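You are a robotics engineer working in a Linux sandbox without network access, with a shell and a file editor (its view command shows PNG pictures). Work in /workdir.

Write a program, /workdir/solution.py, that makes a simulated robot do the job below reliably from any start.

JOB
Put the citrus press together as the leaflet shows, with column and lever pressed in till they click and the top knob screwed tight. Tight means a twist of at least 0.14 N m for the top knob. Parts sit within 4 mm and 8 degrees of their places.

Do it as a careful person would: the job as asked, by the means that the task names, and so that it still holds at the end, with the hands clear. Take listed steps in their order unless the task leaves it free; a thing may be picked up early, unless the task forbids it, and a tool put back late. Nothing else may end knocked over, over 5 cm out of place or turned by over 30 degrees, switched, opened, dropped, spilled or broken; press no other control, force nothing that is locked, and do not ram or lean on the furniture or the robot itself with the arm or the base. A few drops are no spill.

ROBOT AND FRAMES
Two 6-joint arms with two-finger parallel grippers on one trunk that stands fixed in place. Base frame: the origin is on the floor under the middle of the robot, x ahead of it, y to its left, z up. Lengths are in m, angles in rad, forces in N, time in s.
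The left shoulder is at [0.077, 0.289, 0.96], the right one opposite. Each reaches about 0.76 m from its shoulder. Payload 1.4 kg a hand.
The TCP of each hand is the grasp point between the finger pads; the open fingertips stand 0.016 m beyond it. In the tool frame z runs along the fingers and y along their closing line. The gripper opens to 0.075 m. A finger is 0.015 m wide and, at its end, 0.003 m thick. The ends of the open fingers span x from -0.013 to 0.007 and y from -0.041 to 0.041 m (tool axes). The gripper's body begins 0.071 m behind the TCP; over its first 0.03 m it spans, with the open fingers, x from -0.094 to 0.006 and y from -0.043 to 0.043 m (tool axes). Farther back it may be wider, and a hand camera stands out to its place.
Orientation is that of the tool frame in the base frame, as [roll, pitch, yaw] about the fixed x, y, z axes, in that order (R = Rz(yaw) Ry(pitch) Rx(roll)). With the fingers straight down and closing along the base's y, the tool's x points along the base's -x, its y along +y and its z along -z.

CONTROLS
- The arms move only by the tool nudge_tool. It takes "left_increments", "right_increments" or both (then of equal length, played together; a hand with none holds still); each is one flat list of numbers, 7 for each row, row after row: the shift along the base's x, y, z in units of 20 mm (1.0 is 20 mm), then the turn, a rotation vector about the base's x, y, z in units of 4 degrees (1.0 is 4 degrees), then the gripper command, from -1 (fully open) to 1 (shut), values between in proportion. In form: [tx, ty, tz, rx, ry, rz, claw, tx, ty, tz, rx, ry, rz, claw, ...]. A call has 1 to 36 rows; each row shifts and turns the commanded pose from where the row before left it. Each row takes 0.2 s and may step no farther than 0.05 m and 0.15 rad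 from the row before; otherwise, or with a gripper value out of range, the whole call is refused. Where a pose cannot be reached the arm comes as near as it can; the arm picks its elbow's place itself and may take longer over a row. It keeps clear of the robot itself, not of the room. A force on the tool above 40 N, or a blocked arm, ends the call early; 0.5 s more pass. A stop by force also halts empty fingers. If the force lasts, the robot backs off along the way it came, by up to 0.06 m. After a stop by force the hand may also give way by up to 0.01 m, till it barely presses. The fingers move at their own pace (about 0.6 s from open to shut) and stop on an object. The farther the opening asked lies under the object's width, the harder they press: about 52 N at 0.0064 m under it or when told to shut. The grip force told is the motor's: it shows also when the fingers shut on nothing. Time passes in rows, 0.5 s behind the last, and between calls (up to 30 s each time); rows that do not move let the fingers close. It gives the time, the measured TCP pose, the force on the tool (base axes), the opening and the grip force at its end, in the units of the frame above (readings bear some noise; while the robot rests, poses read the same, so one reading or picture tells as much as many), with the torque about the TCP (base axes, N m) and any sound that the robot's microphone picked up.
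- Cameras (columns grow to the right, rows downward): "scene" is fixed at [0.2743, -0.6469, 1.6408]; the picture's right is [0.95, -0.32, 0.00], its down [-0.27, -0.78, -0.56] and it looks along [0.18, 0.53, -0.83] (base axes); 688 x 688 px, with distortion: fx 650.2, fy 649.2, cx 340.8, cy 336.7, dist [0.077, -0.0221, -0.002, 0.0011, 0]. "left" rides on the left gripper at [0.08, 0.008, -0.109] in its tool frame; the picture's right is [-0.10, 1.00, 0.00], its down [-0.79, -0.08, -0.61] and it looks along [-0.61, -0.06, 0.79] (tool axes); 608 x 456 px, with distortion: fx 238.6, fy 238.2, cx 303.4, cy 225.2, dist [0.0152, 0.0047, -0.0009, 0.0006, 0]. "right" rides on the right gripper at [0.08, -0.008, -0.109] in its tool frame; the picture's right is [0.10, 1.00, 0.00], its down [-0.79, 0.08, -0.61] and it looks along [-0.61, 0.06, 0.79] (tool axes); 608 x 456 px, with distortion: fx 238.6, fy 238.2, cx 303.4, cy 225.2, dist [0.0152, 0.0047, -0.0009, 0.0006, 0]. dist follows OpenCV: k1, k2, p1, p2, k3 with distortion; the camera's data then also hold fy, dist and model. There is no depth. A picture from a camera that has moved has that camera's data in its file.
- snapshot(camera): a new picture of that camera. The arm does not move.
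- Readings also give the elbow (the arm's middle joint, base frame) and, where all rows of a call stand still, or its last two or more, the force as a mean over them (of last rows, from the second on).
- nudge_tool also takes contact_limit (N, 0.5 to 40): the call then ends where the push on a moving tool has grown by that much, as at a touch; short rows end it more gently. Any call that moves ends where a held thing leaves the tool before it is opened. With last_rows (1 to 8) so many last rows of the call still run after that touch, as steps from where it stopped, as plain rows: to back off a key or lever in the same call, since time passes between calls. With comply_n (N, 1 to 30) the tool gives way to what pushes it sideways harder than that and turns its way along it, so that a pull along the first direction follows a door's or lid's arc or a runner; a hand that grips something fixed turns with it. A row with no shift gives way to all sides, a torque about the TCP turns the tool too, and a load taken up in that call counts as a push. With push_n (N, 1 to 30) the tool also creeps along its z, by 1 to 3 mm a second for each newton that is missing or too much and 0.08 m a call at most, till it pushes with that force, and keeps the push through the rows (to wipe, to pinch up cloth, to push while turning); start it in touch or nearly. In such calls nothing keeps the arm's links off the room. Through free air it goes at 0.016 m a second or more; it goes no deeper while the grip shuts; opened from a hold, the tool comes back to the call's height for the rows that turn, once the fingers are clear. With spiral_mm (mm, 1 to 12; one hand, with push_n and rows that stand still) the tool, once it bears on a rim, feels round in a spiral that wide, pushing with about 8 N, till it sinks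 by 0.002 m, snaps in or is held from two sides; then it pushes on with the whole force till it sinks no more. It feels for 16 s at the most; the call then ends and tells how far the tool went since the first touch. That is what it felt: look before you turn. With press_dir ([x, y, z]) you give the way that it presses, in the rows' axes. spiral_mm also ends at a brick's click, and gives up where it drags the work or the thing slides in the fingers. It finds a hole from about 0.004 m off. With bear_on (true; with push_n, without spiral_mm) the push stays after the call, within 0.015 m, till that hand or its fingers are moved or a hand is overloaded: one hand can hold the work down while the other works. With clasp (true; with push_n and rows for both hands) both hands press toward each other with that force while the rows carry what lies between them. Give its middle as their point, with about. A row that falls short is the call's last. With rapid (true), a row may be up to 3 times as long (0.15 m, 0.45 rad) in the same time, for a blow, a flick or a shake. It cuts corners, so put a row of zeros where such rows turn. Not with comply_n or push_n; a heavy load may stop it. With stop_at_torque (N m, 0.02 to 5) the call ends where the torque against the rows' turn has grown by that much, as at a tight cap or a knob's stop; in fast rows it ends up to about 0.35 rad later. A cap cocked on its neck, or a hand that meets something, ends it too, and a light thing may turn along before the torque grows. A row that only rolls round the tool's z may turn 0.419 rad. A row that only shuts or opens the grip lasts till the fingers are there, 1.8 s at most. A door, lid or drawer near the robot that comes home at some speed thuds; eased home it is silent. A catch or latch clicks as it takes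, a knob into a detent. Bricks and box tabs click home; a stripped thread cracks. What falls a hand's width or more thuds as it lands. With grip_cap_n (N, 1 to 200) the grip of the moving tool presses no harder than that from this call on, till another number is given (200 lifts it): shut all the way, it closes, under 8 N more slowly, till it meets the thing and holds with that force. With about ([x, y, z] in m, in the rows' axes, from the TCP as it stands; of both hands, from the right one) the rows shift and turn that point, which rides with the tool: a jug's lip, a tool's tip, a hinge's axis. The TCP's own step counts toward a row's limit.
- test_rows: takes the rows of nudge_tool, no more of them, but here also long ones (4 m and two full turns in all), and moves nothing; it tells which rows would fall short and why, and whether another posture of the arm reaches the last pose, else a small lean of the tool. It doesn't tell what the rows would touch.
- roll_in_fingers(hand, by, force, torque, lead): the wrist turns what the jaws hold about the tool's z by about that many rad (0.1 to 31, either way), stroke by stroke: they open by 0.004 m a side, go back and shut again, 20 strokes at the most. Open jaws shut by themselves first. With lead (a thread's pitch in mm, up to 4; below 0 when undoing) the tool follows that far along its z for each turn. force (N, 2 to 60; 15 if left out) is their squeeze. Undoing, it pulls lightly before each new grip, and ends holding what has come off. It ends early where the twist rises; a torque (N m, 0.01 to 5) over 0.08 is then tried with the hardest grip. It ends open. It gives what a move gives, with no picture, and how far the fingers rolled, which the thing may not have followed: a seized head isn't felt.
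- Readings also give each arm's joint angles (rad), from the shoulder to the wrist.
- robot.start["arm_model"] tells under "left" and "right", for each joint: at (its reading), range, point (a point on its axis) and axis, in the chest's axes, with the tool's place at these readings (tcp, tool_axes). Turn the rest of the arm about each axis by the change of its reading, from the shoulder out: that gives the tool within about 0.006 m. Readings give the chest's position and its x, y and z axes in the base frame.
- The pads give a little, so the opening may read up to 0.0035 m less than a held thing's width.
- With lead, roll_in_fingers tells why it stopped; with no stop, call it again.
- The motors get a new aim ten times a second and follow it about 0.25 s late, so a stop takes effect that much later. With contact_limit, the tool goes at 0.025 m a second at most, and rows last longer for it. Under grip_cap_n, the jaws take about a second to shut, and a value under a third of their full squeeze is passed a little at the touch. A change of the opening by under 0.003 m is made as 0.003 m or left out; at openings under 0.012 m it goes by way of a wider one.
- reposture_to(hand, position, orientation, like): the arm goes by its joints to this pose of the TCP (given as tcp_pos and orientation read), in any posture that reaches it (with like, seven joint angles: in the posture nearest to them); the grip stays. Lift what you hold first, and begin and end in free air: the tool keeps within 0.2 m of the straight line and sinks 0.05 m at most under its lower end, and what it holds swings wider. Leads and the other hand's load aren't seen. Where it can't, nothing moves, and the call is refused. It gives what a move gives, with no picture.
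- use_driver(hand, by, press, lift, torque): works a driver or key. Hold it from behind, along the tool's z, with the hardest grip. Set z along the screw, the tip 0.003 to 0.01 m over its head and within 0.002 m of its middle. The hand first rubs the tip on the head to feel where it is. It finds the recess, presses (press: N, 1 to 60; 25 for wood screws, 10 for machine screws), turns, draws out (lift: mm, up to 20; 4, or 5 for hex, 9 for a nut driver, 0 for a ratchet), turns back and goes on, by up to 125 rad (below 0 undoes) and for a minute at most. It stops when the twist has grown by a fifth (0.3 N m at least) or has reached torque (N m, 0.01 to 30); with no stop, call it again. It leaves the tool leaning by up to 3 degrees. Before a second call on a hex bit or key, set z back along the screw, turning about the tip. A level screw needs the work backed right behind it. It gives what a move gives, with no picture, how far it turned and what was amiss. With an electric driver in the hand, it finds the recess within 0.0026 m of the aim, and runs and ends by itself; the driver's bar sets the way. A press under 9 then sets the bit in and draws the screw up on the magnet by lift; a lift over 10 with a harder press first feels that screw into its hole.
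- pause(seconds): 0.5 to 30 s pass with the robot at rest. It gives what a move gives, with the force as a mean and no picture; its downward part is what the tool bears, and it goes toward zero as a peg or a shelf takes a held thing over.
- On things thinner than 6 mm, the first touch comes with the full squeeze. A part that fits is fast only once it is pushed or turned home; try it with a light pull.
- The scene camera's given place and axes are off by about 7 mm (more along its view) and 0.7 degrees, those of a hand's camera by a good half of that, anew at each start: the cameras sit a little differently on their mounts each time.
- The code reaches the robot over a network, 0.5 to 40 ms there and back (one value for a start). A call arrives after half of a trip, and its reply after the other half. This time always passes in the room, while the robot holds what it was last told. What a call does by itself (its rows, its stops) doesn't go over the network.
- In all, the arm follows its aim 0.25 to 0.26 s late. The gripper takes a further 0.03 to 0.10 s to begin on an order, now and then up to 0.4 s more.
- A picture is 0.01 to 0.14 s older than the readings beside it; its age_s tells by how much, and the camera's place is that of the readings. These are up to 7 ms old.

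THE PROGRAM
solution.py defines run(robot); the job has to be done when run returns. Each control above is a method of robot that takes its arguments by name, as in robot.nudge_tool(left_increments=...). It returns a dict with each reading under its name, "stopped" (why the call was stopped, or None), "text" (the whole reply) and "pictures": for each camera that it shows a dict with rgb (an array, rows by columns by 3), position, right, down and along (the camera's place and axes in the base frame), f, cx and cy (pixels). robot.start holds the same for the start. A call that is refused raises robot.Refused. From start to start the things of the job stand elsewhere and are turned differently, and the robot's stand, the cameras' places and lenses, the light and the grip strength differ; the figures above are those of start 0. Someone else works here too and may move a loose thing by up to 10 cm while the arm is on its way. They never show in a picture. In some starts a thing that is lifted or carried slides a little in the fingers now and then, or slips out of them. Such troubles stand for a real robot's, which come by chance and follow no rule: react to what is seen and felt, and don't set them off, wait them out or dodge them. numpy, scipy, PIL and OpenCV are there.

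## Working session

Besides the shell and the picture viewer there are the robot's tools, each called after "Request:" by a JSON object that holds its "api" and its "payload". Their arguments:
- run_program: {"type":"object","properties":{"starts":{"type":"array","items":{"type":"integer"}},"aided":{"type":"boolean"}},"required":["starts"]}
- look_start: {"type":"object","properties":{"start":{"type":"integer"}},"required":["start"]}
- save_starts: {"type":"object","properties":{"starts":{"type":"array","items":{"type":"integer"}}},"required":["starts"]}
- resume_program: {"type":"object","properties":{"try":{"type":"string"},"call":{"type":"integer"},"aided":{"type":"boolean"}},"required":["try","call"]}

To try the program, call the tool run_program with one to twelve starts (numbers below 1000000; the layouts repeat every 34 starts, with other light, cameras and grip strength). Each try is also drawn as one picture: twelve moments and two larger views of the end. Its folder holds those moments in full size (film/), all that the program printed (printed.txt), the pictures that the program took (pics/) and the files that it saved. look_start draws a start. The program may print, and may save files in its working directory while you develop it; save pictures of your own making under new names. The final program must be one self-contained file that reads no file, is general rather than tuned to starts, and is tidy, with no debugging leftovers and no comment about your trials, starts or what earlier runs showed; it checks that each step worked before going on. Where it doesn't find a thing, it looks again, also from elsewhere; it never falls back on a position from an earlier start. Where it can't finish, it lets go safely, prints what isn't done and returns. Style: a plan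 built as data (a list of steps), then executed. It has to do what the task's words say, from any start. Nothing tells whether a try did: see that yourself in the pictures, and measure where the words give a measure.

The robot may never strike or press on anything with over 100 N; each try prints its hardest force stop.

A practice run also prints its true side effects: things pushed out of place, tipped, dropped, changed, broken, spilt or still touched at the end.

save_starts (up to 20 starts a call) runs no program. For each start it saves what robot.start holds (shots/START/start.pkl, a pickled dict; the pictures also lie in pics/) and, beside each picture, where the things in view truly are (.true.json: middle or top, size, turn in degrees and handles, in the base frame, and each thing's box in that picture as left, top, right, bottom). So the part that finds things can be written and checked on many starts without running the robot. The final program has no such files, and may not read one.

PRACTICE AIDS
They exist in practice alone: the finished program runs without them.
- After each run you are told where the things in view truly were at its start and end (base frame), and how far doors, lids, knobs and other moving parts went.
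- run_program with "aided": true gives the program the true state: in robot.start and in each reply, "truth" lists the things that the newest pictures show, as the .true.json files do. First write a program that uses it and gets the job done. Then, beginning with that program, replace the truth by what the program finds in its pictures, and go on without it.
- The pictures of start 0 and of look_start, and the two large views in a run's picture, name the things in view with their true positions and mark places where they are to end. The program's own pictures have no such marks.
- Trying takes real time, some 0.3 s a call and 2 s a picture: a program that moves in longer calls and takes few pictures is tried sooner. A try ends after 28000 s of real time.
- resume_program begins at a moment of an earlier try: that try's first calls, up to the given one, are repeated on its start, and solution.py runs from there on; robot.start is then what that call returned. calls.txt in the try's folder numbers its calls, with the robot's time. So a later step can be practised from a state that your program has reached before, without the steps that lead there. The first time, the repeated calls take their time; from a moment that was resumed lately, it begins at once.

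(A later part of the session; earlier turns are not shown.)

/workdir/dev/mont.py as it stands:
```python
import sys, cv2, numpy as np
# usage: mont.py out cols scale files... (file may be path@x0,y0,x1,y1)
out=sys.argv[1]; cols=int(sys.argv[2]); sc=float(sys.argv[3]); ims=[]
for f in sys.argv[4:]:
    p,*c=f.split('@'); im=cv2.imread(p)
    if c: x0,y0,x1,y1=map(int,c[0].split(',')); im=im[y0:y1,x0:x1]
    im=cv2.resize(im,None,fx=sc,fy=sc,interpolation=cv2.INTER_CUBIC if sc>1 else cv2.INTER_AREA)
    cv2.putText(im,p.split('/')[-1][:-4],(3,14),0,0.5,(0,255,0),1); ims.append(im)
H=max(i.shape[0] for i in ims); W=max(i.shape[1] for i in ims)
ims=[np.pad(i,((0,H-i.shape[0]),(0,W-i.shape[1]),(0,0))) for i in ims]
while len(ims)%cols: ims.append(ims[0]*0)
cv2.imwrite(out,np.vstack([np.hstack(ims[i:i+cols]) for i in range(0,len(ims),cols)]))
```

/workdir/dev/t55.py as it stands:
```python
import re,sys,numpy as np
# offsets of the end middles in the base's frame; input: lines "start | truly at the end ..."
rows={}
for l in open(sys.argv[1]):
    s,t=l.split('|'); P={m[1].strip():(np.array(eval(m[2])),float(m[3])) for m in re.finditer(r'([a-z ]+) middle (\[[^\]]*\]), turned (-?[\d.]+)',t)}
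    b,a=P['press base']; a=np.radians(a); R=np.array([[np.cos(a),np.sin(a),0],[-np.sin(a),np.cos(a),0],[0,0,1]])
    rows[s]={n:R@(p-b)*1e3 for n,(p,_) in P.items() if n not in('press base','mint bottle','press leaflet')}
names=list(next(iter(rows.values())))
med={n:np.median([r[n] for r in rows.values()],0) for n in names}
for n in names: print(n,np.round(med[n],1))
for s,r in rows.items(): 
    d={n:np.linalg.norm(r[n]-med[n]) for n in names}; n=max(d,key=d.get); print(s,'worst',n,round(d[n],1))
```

View /workdir/v/f1091.png

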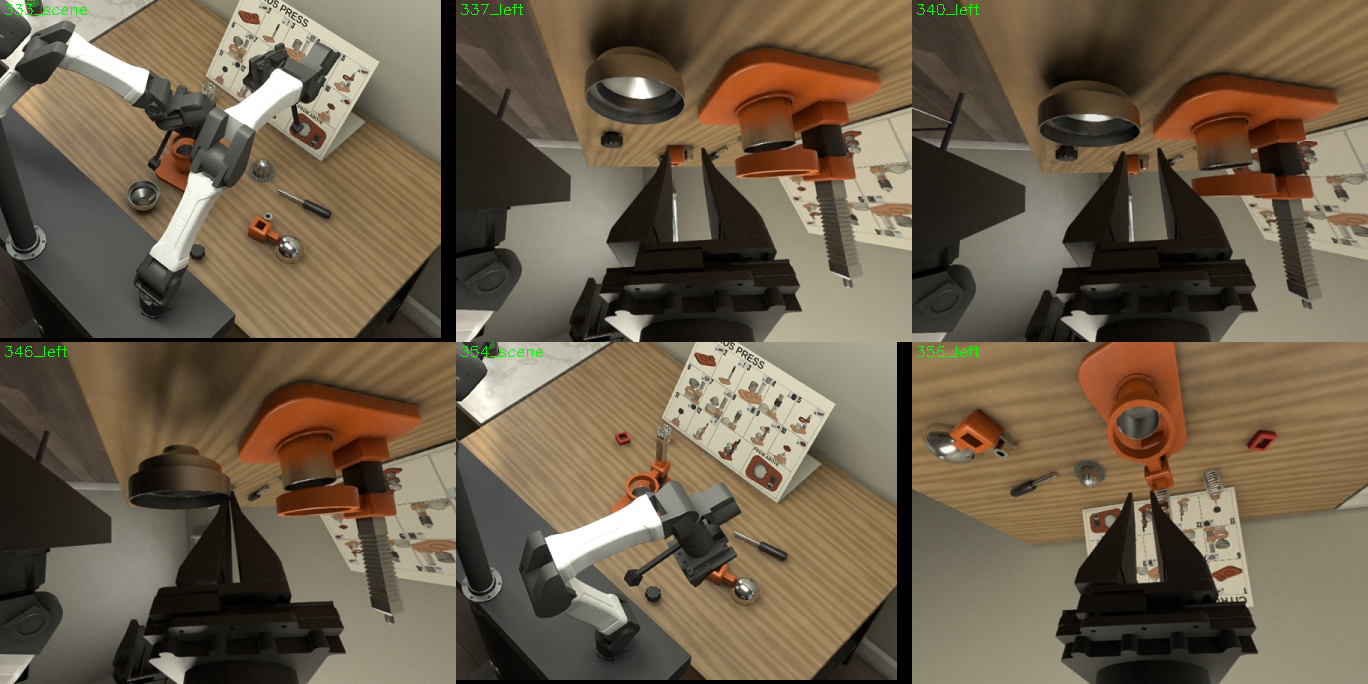

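```bash
cd /workdir; P=runs/070_start1091/pics; python dev/mont.py v/f1091b.png 2 3 $P/340_left.png@150,80,400,280 $P/346_left.png@150,100,400,300; cat $P/346_left.json; echo; cat $P/340_left.json; echo; sed -n 300,330p runs/070_start1091/calls.txt | tr '\n' ';'; sed -n 690,769p solution.py; sed -n 1082,1175p solution.py
```

```text
{"position": [0.2265, 0.093, 0.8627], "right": [0.8851, 0.4626, 0.052], "down": [0.0061, -0.1231, 0.9924], "along": [0.4655, -0.878, -0.1118], "f": 238.6, "cx": 303.4, "cy": 225.2, "fy": 238.2, "dist": [0.0152, 0.0047, -0.0009, 0.0006, 0], "model": "radial", "age_s": 0.035}
{"position": [0.2243, 0.0949, 0.8361], "right": [0.8861, 0.4614, 0.0453], "down": [0.0146, -0.1253, 0.992], "along": [0.4634, -0.8784, -0.1177], "f": 238.6, "cx": 303.4, "cy": 225.2, "fy": 238.2, "dist": [0.0152, 0.0047, -0.0009, 0.0006, 0], "model": "radial", "age_s": 0.031}
300 540.8 s snapshot;301 541.3 s snapshot;302 547.1 s nudge_tool;303 548.0 s nudge_tool;304 553.4 s nudge_tool;305 553.4 s snapshot;306 554.7 s nudge_tool;307 555.6 s nudge_tool;308 555.6 s snapshot;309 556.9 s nudge_tool;310 557.6 s nudge_tool;311 558.3 s nudge_tool;312 559.9 s nudge_tool;313 561.4 s nudge_tool;314 561.4 s snapshot;315 564.8 s nudge_tool;316 565.5 s reposture_to;317 566.2 s reposture_to;318 567.0 s reposture_to;319 567.9 s nudge_tool;320 572.2 s nudge_tool;321 572.3 s snapshot;322 576.7 s nudge_tool;323 576.7 s snapshot;324 581.1 s nudge_tool;325 584.3 s nudge_tool;326 584.3 s snapshot;327 586.1 s nudge_tool;328 586.2 s snapshot;329 595.9 s nudge_tool;330 595.9 s snapshot;    """Two opposite faces to take a part by: the closing line's turn about z, their middle, distance and extent."""

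    def __init__(self, width, heights, across=0.0, at=(0, 0), turn=0.0, cost=0.0):
        self.width, self.heights, self.across, self.cost = width * MM, heights, across, cost
        self.frame = shift(at[0] * MM, at[1] * MM) @ rot_z(turn * DEG - np.pi / 2)

    def grasps(self, part):
        """Tool poses in the part's frame, and for each a cost that grows as the hold gets weaker."""
        low, high = self.heights
        patch = np.array([(x, z) for x in np.linspace(-self.across, self.across, 1 + int(self.across))
                          for z in np.linspace(low, high, 1 + int((high - low) / 1.5))])
        spots = np.array([(x, z) for x in np.arange(-self.across - 14, self.across + 14.1, 2)
                          for z in np.arange(low - 10, high + 14.1, max(2, (high - low) / 20))])
        weight_at = carry(inv(self.frame), part.balance)[[0, 2]] / MM
        pulls = [(0, 0)] + [(k * np.cos(a), k * np.sin(a)) for a in np.arange(8) * np.pi / 4 for k in (0.02, 0.12)]
        tools, costs = [], []
        for azimuth, tilt in itertools.product((0, np.pi), np.arange(-180, 180, 5) * DEG):
            axes = aimed(azimuth, tilt)
            x, z = np.moveaxis((patch - spots[:, None]) @ axes[::2, ::2], 2, 0)
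            touch = (z < 14) & (z > -11) & (x < 5.3) & (x > next(finger_outline(z)) + 2)
            count = touch.sum(1) + 1e-9
            middle = touch @ patch / count[:, None]
            scatter = np.einsum("sp,pi,pj->sij", touch, patch, patch) / count[:, None, None] - middle[:, None] * middle[..., None]
            narrow, wide = np.maximum(np.linalg.eigvalsh(scatter).T, 1e-6)
            cost = (2 + 0.15 * part.mass * np.linalg.norm(middle - weight_at, axis=1)) / np.sqrt(narrow + wide) + self.cost
            fit = np.flatnonzero((narrow + wide > 2.5) & (cost < 3))
            cost += 0.7 * (self.across > 0) * ramp(-np.sqrt(narrow), -3, -0.8)
            poses = np.tile(pose(axes=axes), (len(fit), 1, 1))
            poses[:, ::2, 3] = spots[fit] * MM
            poses = self.frame @ poses
            free = np.ones(len(fit), bool)
            for extra, margin in ((0.012, 0.002), (0.005, 0.0002)):
                balls, _ = gripper_balls(round(self.width + extra, 4), True)
                free[free] = part.solid.distance(placed(poses[free], balls)).min(1, initial=1) > margin
            if free.any():
                best = np.unique((cost[fit][free, None] + spots[fit][free] @ np.transpose(pulls)).argmin(0))
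                tools.append(poses[free][best])
                costs.append(cost[fit][free][best])
        return np.vstack(tools), np.concatenate(costs)


UPRIGHT, LYING = np.eye(4), rot_y(-np.pi / 2)


class Part:
    def __init__(self, name, lofts, seat=None, pinches=(), turns=1, mass=0.05, balance=None, rest=UPRIGHT,
                 drawn=None, tint=GREY, steel=None, crisp=0.72, phases=1, headings=(0, 360), reversible=False, halfway=None, **looks):
        self.name, self.lofts, self.pinches, self.turns, self.mass = name, lofts, pinches, turns, mass
        self.mesh, self.tint, self.steel = Mesh(*(drawn or lofts), **looks), tint, steel
        self.crisp, self.phases = crisp, [rot_z(k * 2 * np.pi / phases) for k in range(phases)]
        self.headings = np.array(headings) * DEG
        self.seat = seat and shift(*np.array(seat) * MM)
        self.balance = self.mesh.centre if balance is None else np.array(balance) * MM
        ways_up = [UPRIGHT, shift(z=2 * self.mesh.centre[2]) @ rot_x(np.pi)][:1 + reversible]
        self.alike = np.array([way @ rot_z(k * 2 * np.pi / turns) for way in ways_up for k in range(turns)])
        self.rest, self.halfway = self.grounded(rest), halfway and self.grounded(rot_x(halfway * DEG))

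    def grounded(self, T):
        return shift(z=-carry(T, self.mesh.points)[:, 2].min()) @ T

    @cached_property
    def falls(self):
        """All the poses in which the part can come to rest, its usual one first."""
        downs, heights, poses = self.wrapping[:, :3], -self.wrapping @ np.r_[self.balance, 1], [self.rest]
        for down, height in sorted(zip(downs, heights), key=lambda face: face[1]):
            if (height < heights[downs @ down > np.cos(35 * DEG)].min() + 1e-4 and height < 0.035
                    and all((self.alike[:, :3, :3] @ down @ -T[2, :3]).max() < np.cos(25 * DEG) for T in poses)):
                poses.append(self.grounded(pose(axes=Rotation.align_vectors([-UP], [down])[0].as_matrix())))
        return poses

    def stages(self, lies):
        """Poses to lay the part in if one grasp can't turn it all the way; a round one only when it is overturned."""
        if self.halfway is not None and lies[2, 2] < self.halfway[2, 2] - 0.4:
            return [self.halfway]
        return self.falls[1:] if self.turns <= 4 else []

    def lies_flat(self, T):
        """Whether the pose is that of the usual rest on the table."""
        return np.allclose(T[2], self.rest[2] + (0, 0, 0, TABLE_TOP), atol=1e-4)

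class Room:
    """Everything that one arm has to keep clear of."""

    def __init__(self, belief, hand, ignore=(), other_arm=None, coming=()):
        self.arm, self.other_arm = belief.arms[hand], other_arm
        self.things = [(PARTS[name], belief.pose(name)) for name in belief.parts()
                       if name not in ignore and belief.carrier[name] not in HANDS] + list(coming)
        self.load = [carry(belief.local[name], PARTS[name].hull) for name in belief.parts(hand) if name not in ignore]
        self.space = WORK_SPACE.copy()
        if len(belief.parts()) < len(PARTS):
            self.space[0, 2] += TALLEST_PART
        if "leaflet" not in belief.local:
            self.space[1, 0] = NEAR_HALF

    def to_things(self, points, radii=0.0, horizon=0.05):
        radii = np.broadcast_to(radii, points.shape[:-1])
        out = np.full(radii.shape, horizon)
        for part, T in self.things:
            centre = carry(T, part.mesh.centre)
            near = abs(points[..., 1] - centre[1]) < part.mesh.radius + horizon + radii
            near[near] = abs(points[near] - centre).max(-1) < part.mesh.radius + horizon + radii[near]
            distance = part.solid.distance(carry(inv(T), points[near]))
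            out[near] = np.minimum(out[near], np.where(distance < 0, -0.002, distance) - radii[near])
        return out.min(-1)

    def to_walls(self, points, radii):
        inside = np.minimum(points - self.space[0], self.space[1] - points).min(-1)
        return (np.minimum(inside, box_distance(NEXT_TABLE, points)) - radii).min(-1)

    def to_robot(self, points, radii):
        out = (np.minimum(box_distance(SLAB, points), box_distance(MAST, points)) - radii).min(-1)
        return out if self.other_arm is None else np.minimum(out, self.to_balls(points, radii, *self.other_arm) - 0.02)

    @staticmethod
    def to_balls(points, radii, centres, sizes):
        squares = ((points ** 2).sum(-1)[..., None] + (centres ** 2).sum(-1)[..., None, :]
                   - 2 * points @ np.swapaxes(centres, -1, -2))
        return ((np.sqrt(np.maximum(squares, 0)) - sizes).min(-1) - radii).min(-1)

    def clearance(self, q, opening, fine=False):
        """The least distance of the arm, and its load, from anything, for joint angles of any batch shape."""
        hand, tool = self.arm.hand, self.arm.tool(q)
        links, sizes = link_balls(hand, q + self.arm.bent(q))
        rough, slack = gripper_balls(round(opening, 3), False)
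        points, radii = gripper_balls(round(opening, 3), fine)
        points = np.vstack([points, *self.load])
        radii = np.r_[radii, np.zeros(len(points) - len(radii)), sizes[3:] + 0.006]
        points = np.concatenate([placed(tool, points), links[..., 3:, :]], -2)
        outline = np.concatenate([placed(tool, np.vstack([rough, *(load[::3] for load in self.load)])), links[..., 3:, :]], -2)
        widths = np.r_[slack, np.zeros(outline.shape[-2] - len(slack) - len(sizes[3:])), sizes[3:]]
        as_read = placed(forward(hand, q), rough[:-23])
        foot = np.broadcast_to(SHOULDER[hand] - 0.035 * UP, links[..., :1, :].shape)
        return np.min([self.to_things(points, radii), self.to_walls(points, radii), self.to_robot(outline, widths),
                       box_distance(SLAB, as_read).min(-1) - 0.008,
                       self.to_balls(placed(tool, rough), slack, np.concatenate([foot, links[..., :6, :]], -2), 0.047)], 0)

    def route(self, start, goal, opening, chance, margin=0.022):
        """Joint postures from start to goal whose straight joins are free; None if there is no way."""
        ends = np.array([start, goal])
        at_ends = np.minimum(self.clearance(ends, opening), margin) - 0.004
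        tips = self.arm.tool(ends)[:, :3, 3]
        weights = np.array([0.5, 0.5, 0.35, 0.25, 0.22, 0.12])

        def free(a, b):
            q = np.linspace(a, b, 2 + int(abs(b - a) @ weights / 0.015))
            tip = self.arm.tool(q)[:, :3, 3]
            wanted = np.minimum(margin, (at_ends + 0.25 * np.linalg.norm(tip[:, None] - tips, axis=2)).min(1))
            return bool((self.clearance(q, opening) > wanted).all())

        def shortened(path):
            short = [0]
            while short[-1] < len(path) - 1:
                short.append(next(k for k in range(len(path) - 1, short[-1], -1)
                                  if k == short[-1] + 1 or free(path[short[-1]], path[k])))
            return [path[k] for k in short]

        if free(start, goal):
            return [start, goal]
        trees = [[[start]], [[goal]]]
        for attempt in range(700):
            grown, other = trees[attempt % 2], trees[1 - attempt % 2]
            width = min(0.15 + attempt / 250, 1.0)
            lifted = start + chance.uniform() * (goal - start) - np.array([0, 0.8, 0.3, 0, 0, 0]) * width * chance.uniform()
            aim = np.clip(lifted + width * chance.normal(size=6), JOINT_LOW + 0.06, JOINT_HIGH - 0.06)
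            stem = min(grown, key=lambda path: abs(aim - path[-1]) @ weights)
            aim = stem[-1] + (aim - stem[-1]) * min(1, chance.choice((0.06, 0.15, 0.4)) / (abs(aim - stem[-1]) @ weights))
            if free(stem[-1], aim):
                grown.append(stem + [aim])
                for twig in sorted(other, key=lambda path: abs(aim - path[-1]) @ weights + 0.03 * len(path))[:2]:
                    if free(aim, twig[-1]):
                        path = grown[-1] + twig[::-1]
                        return shortened(path[::-1] if attempt % 2 else path)
        return None
```

View /workdir/v/f1091b.png

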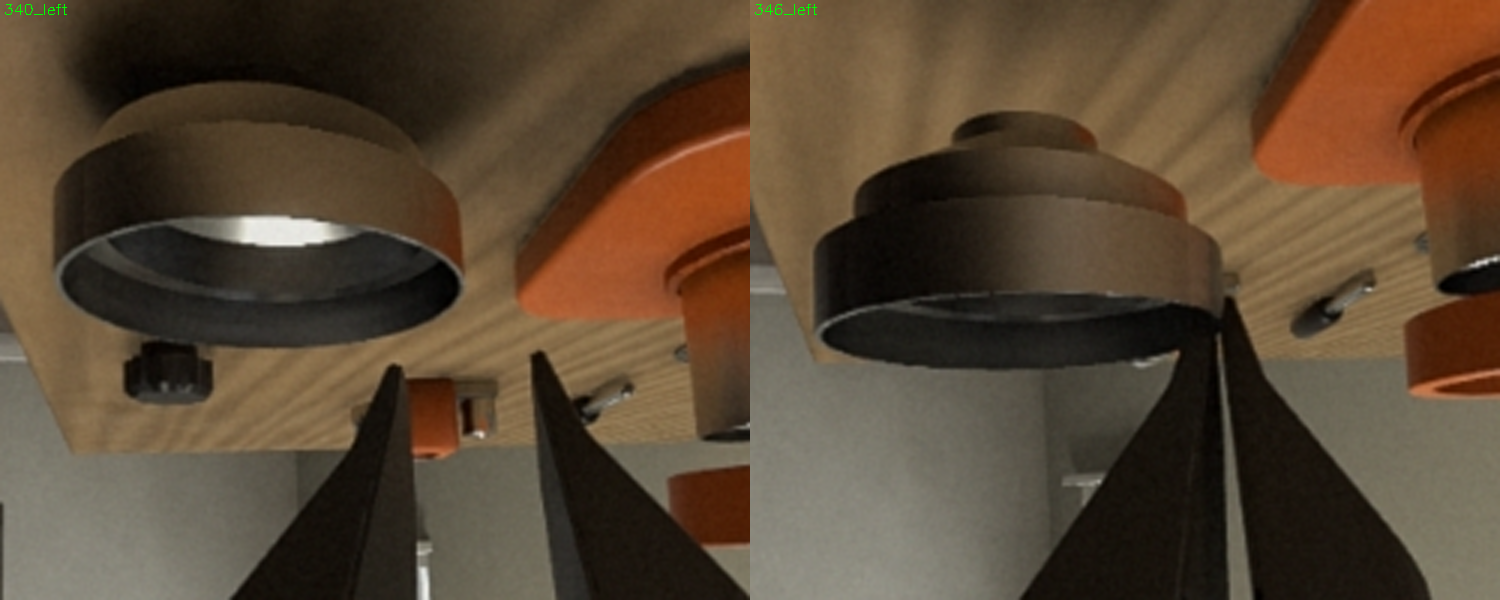

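```bash
cd /workdir; cat > v/e070.txt <<'EOF'
1060| press base middle [0.464, -0.112, 0.762], turned 76.0 degrees; juice cup middle [0.487, -0.119, 0.784], turned 143.0 degrees; square spacer middle [0.41, -0.099, 0.805], turned 167.0 degrees; ring arm middle [0.46, -0.112, 0.838], turned 76.0 degrees; juice funnel middle [0.488, -0.119, 0.837], turned 113.0 degrees; strainer cone middle [0.488, -0.119, 0.866], turned -157.0 degrees; return spring middle [0.41, -0.099, 0.876], turned -74.0 degrees; press head middle [0.457, -0.103, 0.922], turned 76.0 degrees; rubber buffer middle [0.411, -0.099, 0.953], turned -104.0 degrees; square column middle [0.411, -0.099, 0.866], turned -14.0 degrees; top knob middle [0.411, -0.099, 0.974], turned 121.0 degrees; press lever middle [0.421, -0.062, 0.983], turned 26.0 degrees
1061| press base middle [0.38, -0.194, 0.762], turned 89.0 degrees; juice cup middle [0.404, -0.195, 0.784], turned -145.0 degrees; square spacer middle [0.325, -0.193, 0.805], turned 179.0 degrees; ring arm middle [0.376, -0.194, 0.837], turned 89.0 degrees; juice funnel middle [0.404, -0.195, 0.837], turned 118.0 degrees; strainer cone middle [0.406, -0.194, 0.866], turned -16.0 degrees; return spring middle [0.326, -0.193, 0.876], turned 76.0 degrees; press head middle [0.372, -0.186, 0.922], turned 89.0 degrees; rubber buffer middle [0.326, -0.193, 0.954], turned 89.0 degrees; square column middle [0.326, -0.193, 0.866], turned -91.0 degrees; top knob middle [0.326, -0.193, 0.974], turned -27.0 degrees; press lever middle [0.328, -0.154, 0.983], turned -76.0 degrees
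1062| press base middle [0.465, -0.072, 0.762], turned -84.0 degrees; juice cup middle [0.44, -0.075, 0.784], turned -91.0 degrees; square spacer middle [0.52, -0.066, 0.805], turned -84.0 degrees; ring arm middle [0.469, -0.072, 0.837], turned -84.0 degrees; juice funnel middle [0.44, -0.074, 0.837], turned -69.0 degrees; strainer cone middle [0.44, -0.074, 0.866], turned -29.0 degrees; return spring middle [0.52, -0.066, 0.876], turned -138.0 degrees; press head middle [0.474, -0.079, 0.922], turned -84.0 degrees; rubber buffer middle [0.519, -0.066, 0.953], turned -174.0 degrees; square column middle [0.519, -0.066, 0.866], turned 6.0 degrees; top knob middle [0.519, -0.066, 0.974], turned 63.0 degrees; press lever middle [0.522, -0.105, 0.983], turned 28.0 degrees
1063| press base middle [0.463, -0.044, 0.762], turned -85.0 degrees; juice cup middle [0.439, -0.047, 0.784], turned 98.0 degrees; square spacer middle [0.518, -0.04, 0.805], turned 5.0 degrees; ring arm middle [0.467, -0.044, 0.837], turned -85.0 degrees; juice funnel middle [0.438, -0.047, 0.837], turned -102.0 degrees; strainer cone middle [0.436, -0.048, 0.866], turned 178.0 degrees; return spring middle [0.518, -0.04, 0.876], turned 154.0 degrees; press head middle [0.472, -0.051, 0.922], turned -85.0 degrees; rubber buffer middle [0.518, -0.04, 0.954], turned 5.0 degrees; square column middle [0.518, -0.04, 0.866], turned 5.0 degrees; top knob middle [0.518, -0.04, 0.974], turned -154.0 degrees; press lever middle [0.52, -0.078, 0.983], turned 14.0 degrees
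1069| press base middle [0.53, -0.07, 0.762], turned -90.0 degrees; juice cup middle [0.505, -0.068, 0.784], turned -133.0 degrees; square spacer middle [0.585, -0.069, 0.805], turned -89.0 degrees; ring arm middle [0.534, -0.07, 0.837], turned -90.0 degrees; juice funnel middle [0.504, -0.071, 0.837], turned -19.0 degrees; strainer cone middle [0.503, -0.072, 0.866], turned 67.0 degrees; return spring middle [0.585, -0.07, 0.876], turned 49.0 degrees; press head middle [0.538, -0.077, 0.922], turned -89.0 degrees; rubber buffer middle [0.585, -0.07, 0.953], turned -89.0 degrees; square column middle [0.585, -0.07, 0.866], turned 1.0 degrees; top knob middle [0.585, -0.07, 0.974], turned 178.0 degrees; press lever middle [0.584, -0.108, 0.983], turned -32.0 degrees
1090| press base middle [0.505, -0.116, 0.762], turned -87.0 degrees; juice cup middle [0.479, -0.117, 0.784], turned 163.0 degrees; square spacer middle [0.56, -0.114, 0.805], turned 93.0 degrees; ring arm middle [0.509, -0.114, 0.838], turned -89.0 degrees; juice funnel middle [0.479, -0.116, 0.837], turned 127.0 degrees; strainer cone middle [0.479, -0.116, 0.866], turned -42.0 degrees; return spring middle [0.56, -0.114, 0.876], turned -134.0 degrees; press head middle [0.513, -0.122, 0.922], turned -89.0 degrees; rubber buffer middle [0.56, -0.113, 0.953], turned -89.0 degrees; square column middle [0.56, -0.113, 0.866], turned 1.0 degrees; top knob middle [0.56, -0.113, 0.974], turned -27.0 degrees; press lever middle [0.559, -0.152, 0.983], turned 19.0 degrees
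EOF
python dev/t55.py v/e070.txt; cmp solution.py dev/cand_d.py
```

```text
juice cup [ -0.5 -24.6  22. ]
square spacer [-0.1 55.1 43. ]
ring arm [-0.  4. 75.]
juice funnel [ -0.6 -25.1  75. ]
strainer cone [-1.00e-01 -2.60e+01  1.04e+02]
return spring [  0.   55.1 114. ]
press head [  7.4   8.2 160. ]
rubber buffer [-1.00e-01  5.48e+01  1.91e+02]
square column [-1.00e-01  5.48e+01  1.04e+02]
top knob [-1.00e-01  5.48e+01  2.12e+02]
press lever [ 38.8  53.5 221. ]
1060 worst ring arm 1.4
1061 worst rubber buffer 1.3
1062 worst strainer cone 1.1
1063 worst strainer cone 2.1
1069 worst strainer cone 2.3
1090 worst ring arm 2.0
```

Request:
{"api": "run_program", "payload": {"starts": [1070,1071,1072,1073,1074]}}

```text
start 1070: the program ran to its end; ended at 1074 s after 565 calls; force stops 0; side effects: none; picture: runs/071_start1070/film.png
truly, at the start (base frame, m): press base middle [0.482, -0.097, 0.762], turned 73.0 degrees; juice cup middle [0.412, 0.051, 0.766], turned 165.0 degrees; square spacer middle [0.575, 0.267, 0.76], turned -85.0 degrees; ring arm middle [0.387, 0.22, 0.753], turned -176.0 degrees; juice funnel middle [0.281, -0.262, 0.761], turned -15.0 degrees; strainer cone middle [0.3, -0.373, 0.76], turned -7.0 degrees; return spring middle [0.508, 0.065, 0.764], turned 140.0 degrees; press head middle [0.433, -0.393, 0.762], turned 155.0 degrees; rubber buffer middle [0.498, 0.224, 0.748], turned -90.0 degrees; square column middle [0.281, 0.21, 0.75], turned 74.0 degrees; top knob middle [0.317, -0.154, 0.752], turned 100.0 degrees; press lever middle [0.62, -0.293, 0.751], turned 167.0 degrees
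truly, at the end (base frame, m): press base middle [0.482, -0.096, 0.762], turned 73.0 degrees; juice cup middle [0.506, -0.104, 0.784], turned 138.0 degrees; square spacer middle [0.429, -0.08, 0.805], turned -107.0 degrees; ring arm middle [0.478, -0.096, 0.838], turned 73.0 degrees; juice funnel middle [0.505, -0.105, 0.837], turned 3.0 degrees; strainer cone middle [0.506, -0.106, 0.866], turned 37.0 degrees; return spring middle [0.429, -0.08, 0.876], turned 154.0 degrees; press head middle [0.476, -0.087, 0.922], turned 72.0 degrees; rubber buffer middle [0.43, -0.08, 0.953], turned -108.0 degrees; square column middle [0.429, -0.08, 0.866], turned -18.0 degrees; top knob middle [0.429, -0.08, 0.974], turned 132.0 degrees; press lever middle [0.442, -0.044, 0.983], turned 14.0 degrees
ring arm: stopped in row 8 (right hand): the held thing left the tool; the commanded pose is now the measured one

start 1071: the program ran to its end; ended at 1334 s after 667 calls; force stops 0; side effects: none; picture: runs/071_start1071/film.png
truly, at the start (base frame, m): press base middle [0.367, -0.203, 0.762], turned 27.0 degrees; juice cup middle [0.449, -0.372, 0.766], turned -67.0 degrees; square spacer middle [0.204, -0.215, 0.76], turned -161.0 degrees; ring arm middle [0.337, 0.127, 0.753], turned -167.0 degrees; juice funnel middle [0.333, -0.408, 0.761], turned -159.0 degrees; strainer cone middle [0.215, -0.45, 0.76], turned 13.0 degrees; return spring middle [0.457, 0.01, 0.764], turned -97.0 degrees; press head middle [0.359, -0.58, 0.762], turned 90.0 degrees; rubber buffer middle [0.34, -0.011, 0.748], turned -96.0 degrees; square column middle [0.213, 0.068, 0.75], turned 77.0 degrees; top knob middle [0.528, -0.196, 0.752], turned 104.0 degrees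; press lever middle [0.471, -0.496, 0.751], turned 169.0 degrees; press leaflet middle [0.675, -0.23, 0.873], turned -88.0 degrees
truly, at the end (base frame, m): press base middle [0.367, -0.203, 0.762], turned 27.0 degrees; juice cup middle [0.377, -0.225, 0.784], turned -38.0 degrees; square spacer middle [0.342, -0.154, 0.805], turned 28.0 degrees; ring arm middle [0.365, -0.2, 0.837], turned 27.0 degrees; juice funnel middle [0.38, -0.226, 0.837], turned -131.0 degrees; strainer cone middle [0.381, -0.227, 0.866], turned -20.0 degrees; return spring middle [0.342, -0.155, 0.876], turned -114.0 degrees; press head middle [0.37, -0.192, 0.922], turned 28.0 degrees; rubber buffer middle [0.342, -0.155, 0.953], turned -62.0 degrees; square column middle [0.342, -0.155, 0.866], turned -62.0 degrees; top knob middle [0.342, -0.155, 0.974], turned 95.0 degrees; press lever middle [0.376, -0.138, 0.984], turned -9.0 degrees; mint bottle middle [0.44, 0.555, 0.81], turned -55.0 degrees
column: row 1 (row 1: the arm would meet the robot's body; short by 0.006 m and 0.0 rad)
column: row 1 (row 1: the arm would meet the robot's body; short by 0.005 m and 0.0 rad)
column: row 1 (row 1: the arm would meet the robot's body; short by 0.013 m and 0.0 rad)

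start 1072: the program ran to its end; ended at 969 s after 544 calls; force stops 0; side effects: none; picture: runs/071_start1072/film.png
truly, at the start (base frame, m): press base middle [0.359, -0.058, 0.762], turned 94.0 degrees; juice cup middle [0.542, 0.035, 0.766], turned -165.0 degrees; square spacer middle [0.501, -0.046, 0.76], turned -51.0 degrees; ring arm middle [0.455, 0.196, 0.753], turned 40.0 degrees; juice funnel middle [0.494, -0.211, 0.761], turned 57.0 degrees; strainer cone middle [0.284, -0.408, 0.76], turned 21.0 degrees; return spring middle [0.671, 0.157, 0.764], turned 106.0 degrees; press head middle [0.44, -0.438, 0.762], turned -61.0 degrees; rubber buffer middle [0.596, -0.059, 0.748], turned -129.0 degrees; square column middle [0.294, 0.165, 0.75], turned 78.0 degrees; top knob middle [0.385, 0.076, 0.752], turned -144.0 degrees; press lever middle [0.577, -0.37, 0.751], turned 162.0 degrees
truly, at the end (base frame, m): press base middle [0.359, -0.058, 0.762], turned 94.0 degrees; juice cup middle [0.384, -0.055, 0.784], turned 140.0 degrees; square spacer middle [0.303, -0.062, 0.805], turned 4.0 degrees; ring arm middle [0.355, -0.059, 0.837], turned 94.0 degrees; juice funnel middle [0.383, -0.057, 0.837], turned 66.0 degrees; strainer cone middle [0.383, -0.057, 0.866], turned 25.0 degrees; return spring middle [0.304, -0.063, 0.877], turned 47.0 degrees; press head middle [0.35, -0.052, 0.922], turned 94.0 degrees; rubber buffer middle [0.304, -0.063, 0.954], turned -176.0 degrees; square column middle [0.304, -0.062, 0.866], turned -86.0 degrees; top knob middle [0.304, -0.062, 0.974], turned 161.0 degrees; press lever middle [0.303, -0.024, 0.984], turned 10.0 degrees

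start 1073: the program ran to its end; ended at 1254 s after 669 calls; force stops 0; side effects: none; picture: runs/071_start1073/film.png
truly, at the start (base frame, m): press base middle [0.346, -0.137, 0.762], turned -91.0 degrees; juice cup middle [0.516, -0.209, 0.766], turned 11.0 degrees; square spacer middle [0.517, 0.216, 0.76], turned -57.0 degrees; ring arm middle [0.407, 0.114, 0.753], turned 86.0 degrees; juice funnel middle [0.214, -0.313, 0.761], turned -88.0 degrees; strainer cone middle [0.213, -0.415, 0.76], turned -10.0 degrees; return spring middle [0.474, 0.015, 0.764], turned -11.0 degrees; press head middle [0.367, -0.401, 0.762], turned -6.0 degrees; rubber buffer middle [0.493, -0.074, 0.748], turned -66.0 degrees; square column middle [0.222, 0.11, 0.75], turned 95.0 degrees; top knob middle [0.377, 0.009, 0.752], turned 57.0 degrees; press lever middle [0.459, -0.417, 0.751], turned -168.0 degrees; press leaflet middle [0.696, -0.107, 0.873], turned -91.0 degrees
truly, at the end (base frame, m): press base middle [0.346, -0.137, 0.762], turned -91.0 degrees; juice cup middle [0.32, -0.137, 0.784], turned 43.0 degrees; square spacer middle [0.401, -0.137, 0.805], turned -91.0 degrees; ring arm middle [0.35, -0.137, 0.837], turned -91.0 degrees; juice funnel middle [0.32, -0.137, 0.837], turned -58.0 degrees; strainer cone middle [0.32, -0.138, 0.866], turned -178.0 degrees; return spring middle [0.401, -0.138, 0.876], turned -38.0 degrees; press head middle [0.354, -0.144, 0.922], turned -91.0 degrees; rubber buffer middle [0.4, -0.138, 0.953], turned 179.0 degrees; square column middle [0.4, -0.138, 0.866], turned -91.0 degrees; top knob middle [0.4, -0.138, 0.974], turned 38.0 degrees; press lever middle [0.398, -0.177, 0.983], turned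 52.0 degrees
strainer: the strainer does not go in

start 1074: the program ran to its end; ended at 1101 s after 578 calls; force stops 0; side effects: none; picture: runs/071_start1074/film.png
truly, at the start (base frame, m): press base middle [0.425, -0.227, 0.762], turned -90.0 degrees; juice cup middle [0.353, -0.363, 0.766], turned 22.0 degrees; square spacer middle [0.406, -0.125, 0.76], turned 78.0 degrees; ring arm middle [0.54, 0.145, 0.753], turned 99.0 degrees; juice funnel middle [0.248, -0.275, 0.761], turned -10.0 degrees; strainer cone middle [0.264, -0.542, 0.76], turned 176.0 degrees; return spring middle [0.554, -0.11, 0.764], turned 12.0 degrees; press head middle [0.413, -0.596, 0.762], turned 24.0 degrees; rubber buffer middle [0.571, -0.2, 0.748], turned -53.0 degrees; square column middle [0.25, -0.047, 0.75], turned 100.0 degrees; top knob middle [0.353, -0.01, 0.752], turned 178.0 degrees; press lever middle [0.525, -0.404, 0.751], turned -166.0 degrees
truly, at the end (base frame, m): press base middle [0.425, -0.227, 0.762], turned -90.0 degrees; juice cup middle [0.398, -0.228, 0.784], turned 53.0 degrees; square spacer middle [0.48, -0.227, 0.805], turned 90.0 degrees; ring arm middle [0.429, -0.227, 0.837], turned -90.0 degrees; juice funnel middle [0.399, -0.227, 0.837], turned -11.0 degrees; strainer cone middle [0.399, -0.227, 0.866], turned -110.0 degrees; return spring middle [0.48, -0.227, 0.876], turned 31.0 degrees; press head middle [0.433, -0.234, 0.922], turned -90.0 degrees; rubber buffer middle [0.48, -0.227, 0.954], turned 0.0 degrees; square column middle [0.48, -0.227, 0.866], turned -90.0 degrees; top knob middle [0.48, -0.227, 0.974], turned 151.0 degrees; press lever middle [0.478, -0.266, 0.983], turned -11.0 degrees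; mint bottle middle [0.49, 0.555, 0.81], turned -55.0 degrees
cup: the cup is not where it was
```

```bash
cd /workdir; cat > v/e071.txt <<'EOF'
1070| press base middle [0.482, -0.096, 0.762], turned 73.0 degrees; juice cup middle [0.506, -0.104, 0.784], turned 138.0 degrees; square spacer middle [0.429, -0.08, 0.805], turned -107.0 degrees; ring arm middle [0.478, -0.096, 0.838], turned 73.0 degrees; juice funnel middle [0.505, -0.105, 0.837], turned 3.0 degrees; strainer cone middle [0.506, -0.106, 0.866], turned 37.0 degrees; return spring middle [0.429, -0.08, 0.876], turned 154.0 degrees; press head middle [0.476, -0.087, 0.922], turned 72.0 degrees; rubber buffer middle [0.43, -0.08, 0.953], turned -108.0 degrees; square column middle [0.429, -0.08, 0.866], turned -18.0 degrees; top knob middle [0.429, -0.08, 0.974], turned 132.0 degrees; press lever middle [0.442, -0.044, 0.983], turned 14.0 degrees
1071| press base middle [0.367, -0.203, 0.762], turned 27.0 degrees; juice cup middle [0.377, -0.225, 0.784], turned -38.0 degrees; square spacer middle [0.342, -0.154, 0.805], turned 28.0 degrees; ring arm middle [0.365, -0.2, 0.837], turned 27.0 degrees; juice funnel middle [0.38, -0.226, 0.837], turned -131.0 degrees; strainer cone middle [0.381, -0.227, 0.866], turned -20.0 degrees; return spring middle [0.342, -0.155, 0.876], turned -114.0 degrees; press head middle [0.37, -0.192, 0.922], turned 28.0 degrees; rubber buffer middle [0.342, -0.155, 0.953], turned -62.0 degrees; square column middle [0.342, -0.155, 0.866], turned -62.0 degrees; top knob middle [0.342, -0.155, 0.974], turned 95.0 degrees; press lever middle [0.376, -0.138, 0.984], turned -9.0 degrees
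1072| press base middle [0.359, -0.058, 0.762], turned 94.0 degrees; juice cup middle [0.384, -0.055, 0.784], turned 140.0 degrees; square spacer middle [0.303, -0.062, 0.805], turned 4.0 degrees; ring arm middle [0.355, -0.059, 0.837], turned 94.0 degrees; juice funnel middle [0.383, -0.057, 0.837], turned 66.0 degrees; strainer cone middle [0.383, -0.057, 0.866], turned 25.0 degrees; return spring middle [0.304, -0.063, 0.877], turned 47.0 degrees; press head middle [0.35, -0.052, 0.922], turned 94.0 degrees; rubber buffer middle [0.304, -0.063, 0.954], turned -176.0 degrees; square column middle [0.304, -0.062, 0.866], turned -86.0 degrees; top knob middle [0.304, -0.062, 0.974], turned 161.0 degrees; press lever middle [0.303, -0.024, 0.984], turned 10.0 degrees
1073| press base middle [0.346, -0.137, 0.762], turned -91.0 degrees; juice cup middle [0.32, -0.137, 0.784], turned 43.0 degrees; square spacer middle [0.401, -0.137, 0.805], turned -91.0 degrees; ring arm middle [0.35, -0.137, 0.837], turned -91.0 degrees; juice funnel middle [0.32, -0.137, 0.837], turned -58.0 degrees; strainer cone middle [0.32, -0.138, 0.866], turned -178.0 degrees; return spring middle [0.401, -0.138, 0.876], turned -38.0 degrees; press head middle [0.354, -0.144, 0.922], turned -91.0 degrees; rubber buffer middle [0.4, -0.138, 0.953], turned 179.0 degrees; square column middle [0.4, -0.138, 0.866], turned -91.0 degrees; top knob middle [0.4, -0.138, 0.974], turned 38.0 degrees; press lever middle [0.398, -0.177, 0.983], turned 52.0 degrees
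1074| press base middle [0.425, -0.227, 0.762], turned -90.0 degrees; juice cup middle [0.398, -0.228, 0.784], turned 53.0 degrees; square spacer middle [0.48, -0.227, 0.805], turned 90.0 degrees; ring arm middle [0.429, -0.227, 0.837], turned -90.0 degrees; juice funnel middle [0.399, -0.227, 0.837], turned -11.0 degrees; strainer cone middle [0.399, -0.227, 0.866], turned -110.0 degrees; return spring middle [0.48, -0.227, 0.876], turned 31.0 degrees; press head middle [0.433, -0.234, 0.922], turned -90.0 degrees; rubber buffer middle [0.48, -0.227, 0.954], turned 0.0 degrees; square column middle [0.48, -0.227, 0.866], turned -90.0 degrees; top knob middle [0.48, -0.227, 0.974], turned 151.0 degrees; press lever middle [0.478, -0.266, 0.983], turned -11.0 degrees
EOF
python dev/t55.py v/e071.txt | tail -5; cat dev/t55.py; cmp solution.py dev/cand_d.py && echo same
```

```text
1070 worst strainer cone 2.5
1071 worst strainer cone 2.4
1072 worst juice funnel 2.1
1073 worst strainer cone 1.5
1074 worst juice cup 1.8
import re,sys,numpy as np
# offsets of the end middles in the base's frame; input: lines "start | truly at the end ..."
rows={}
for l in open(sys.argv[1]):
    s,t=l.split('|'); P={m[1].strip():(np.array(eval(m[2])),float(m[3])) for m in re.finditer(r'([a-z ]+) middle (\[[^\]]*\]), turned (-?[\d.]+)',t)}
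    b,a=P['press base']; a=np.radians(a); R=np.array([[np.cos(a),np.sin(a),0],[-np.sin(a),np.cos(a),0],[0,0,1]])
    rows[s]={n:R@(p-b)*1e3 for n,(p,_) in P.items() if n not in('press base','mint bottle','press leaflet')}
names=list(next(iter(rows.values())))
med={n:np.median([r[n] for r in rows.values()],0) for n in names}
for n in names: print(n,np.round(med[n],1))
for s,r in rows.items(): 
    d={n:np.linalg.norm(r[n]-med[n]) for n in names}; n=max(d,key=d.get); print(s,'worst',n,round(d[n],1))
same
```

View /workdir/runs/071_start1071/film.png

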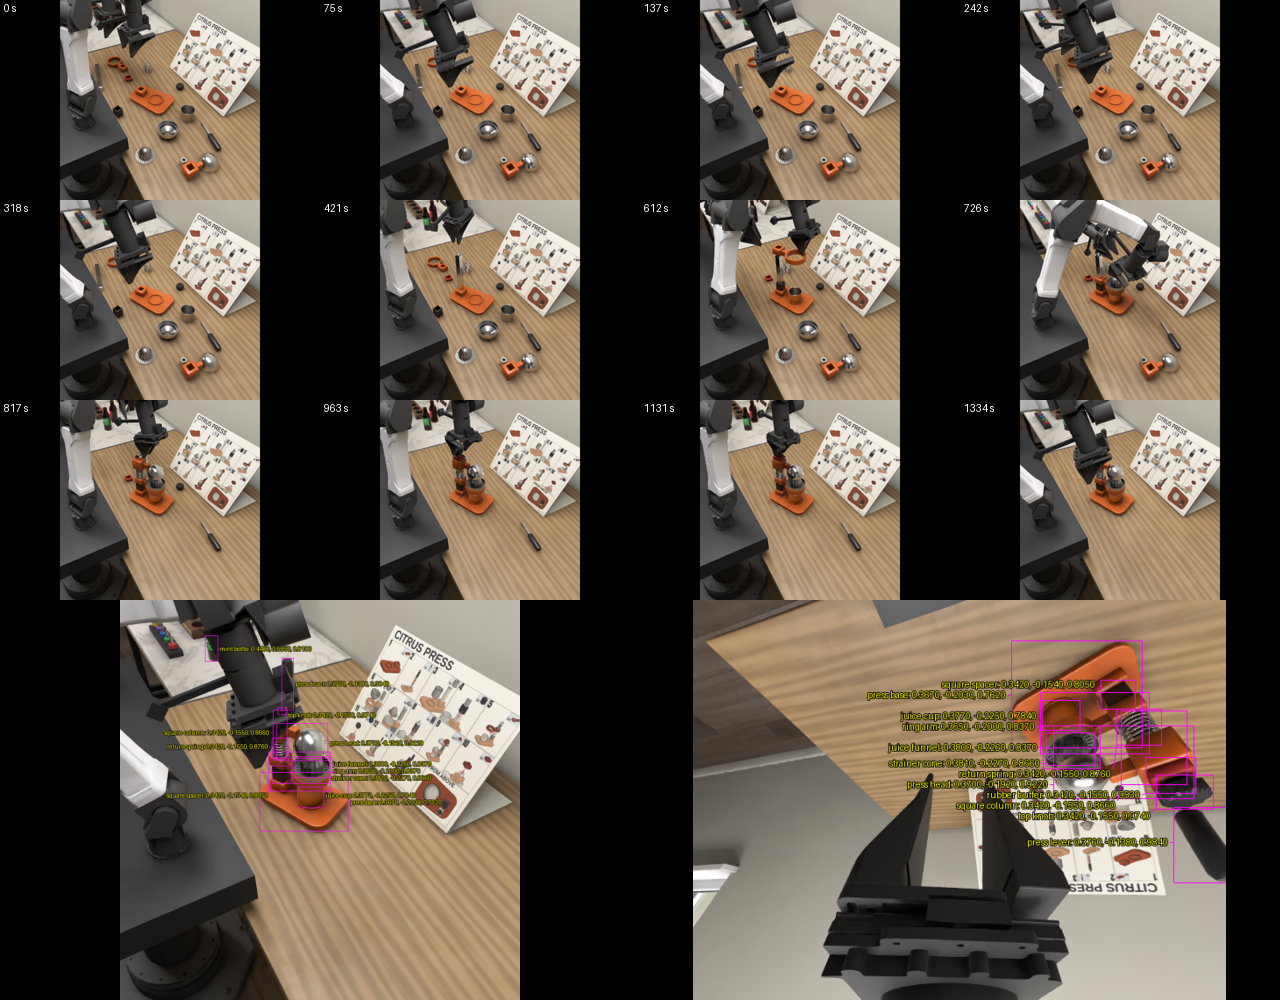

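```bash
cd /workdir; python - <<'EOF'
import re, numpy as np
nom={'juice cup':(0,-25,22),'square spacer':(0,55,43),'ring arm':(0,4.05,75.5),'juice funnel':(0,-25,75),'strainer cone':(0,-25,104),
'return spring':(0,55,114),'press head':(7.2,8.5,160),'rubber buffer':(0,55,191),'square column':(0,55,104),'top knob':(0,55,212),'press lever':(38,55,221)}
for l in [*open('v/e070.txt'),*open('v/e071.txt')]:
    s,t=l.split('|'); P={m[1].strip():(np.array(eval(m[2])),float(m[3])) for m in re.finditer(r'([a-z ]+) middle (\[[^\]]*\]), turned (-?[\d.]+)',t)}
    b,a0=P['press base']; a=np.radians(a0); R=np.array([[np.cos(a),np.sin(a),0],[-np.sin(a),np.cos(a),0],[0,0,1]])
    d={n:np.linalg.norm(R@(P[n][0]-b)*1e3-nom[n]) for n in nom}; n=max(d,key=d.get)
    yaw=max(abs((P[k][1]-a0+45)%90-45) for k in('square spacer','ring arm','press head','rubber buffer','square column'))
    print(s,n,round(d[n],1),'mm; worst turn',yaw)
EOF
grep -l Stopped runs/07[01]_*/printed.txt; for d in runs/07[01]_*; do cmp -s $d/solution.py solution.py || echo differs $d; done; ls dev/stop 2>/dev/null
```

```text
1060 juice cup 1.6 mm; worst turn 1.0
1061 press lever 2.6 mm; worst turn 0.0
1062 press lever 1.9 mm; worst turn 0.0
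1063 strainer cone 2.8 mm; worst turn 0.0
1069 strainer cone 2.8 mm; worst turn 1.0
1090 press lever 3.1 mm; worst turn 2.0
1070 strainer cone 2.7 mm; worst turn 1.0
1071 strainer cone 3.2 mm; worst turn 1.0
1072 press lever 1.8 mm; worst turn 0.0
1073 press lever 2.6 mm; worst turn 0.0
1074 press lever 2.2 mm; worst turn 0.0
runs/070_start1091/printed.txt
```

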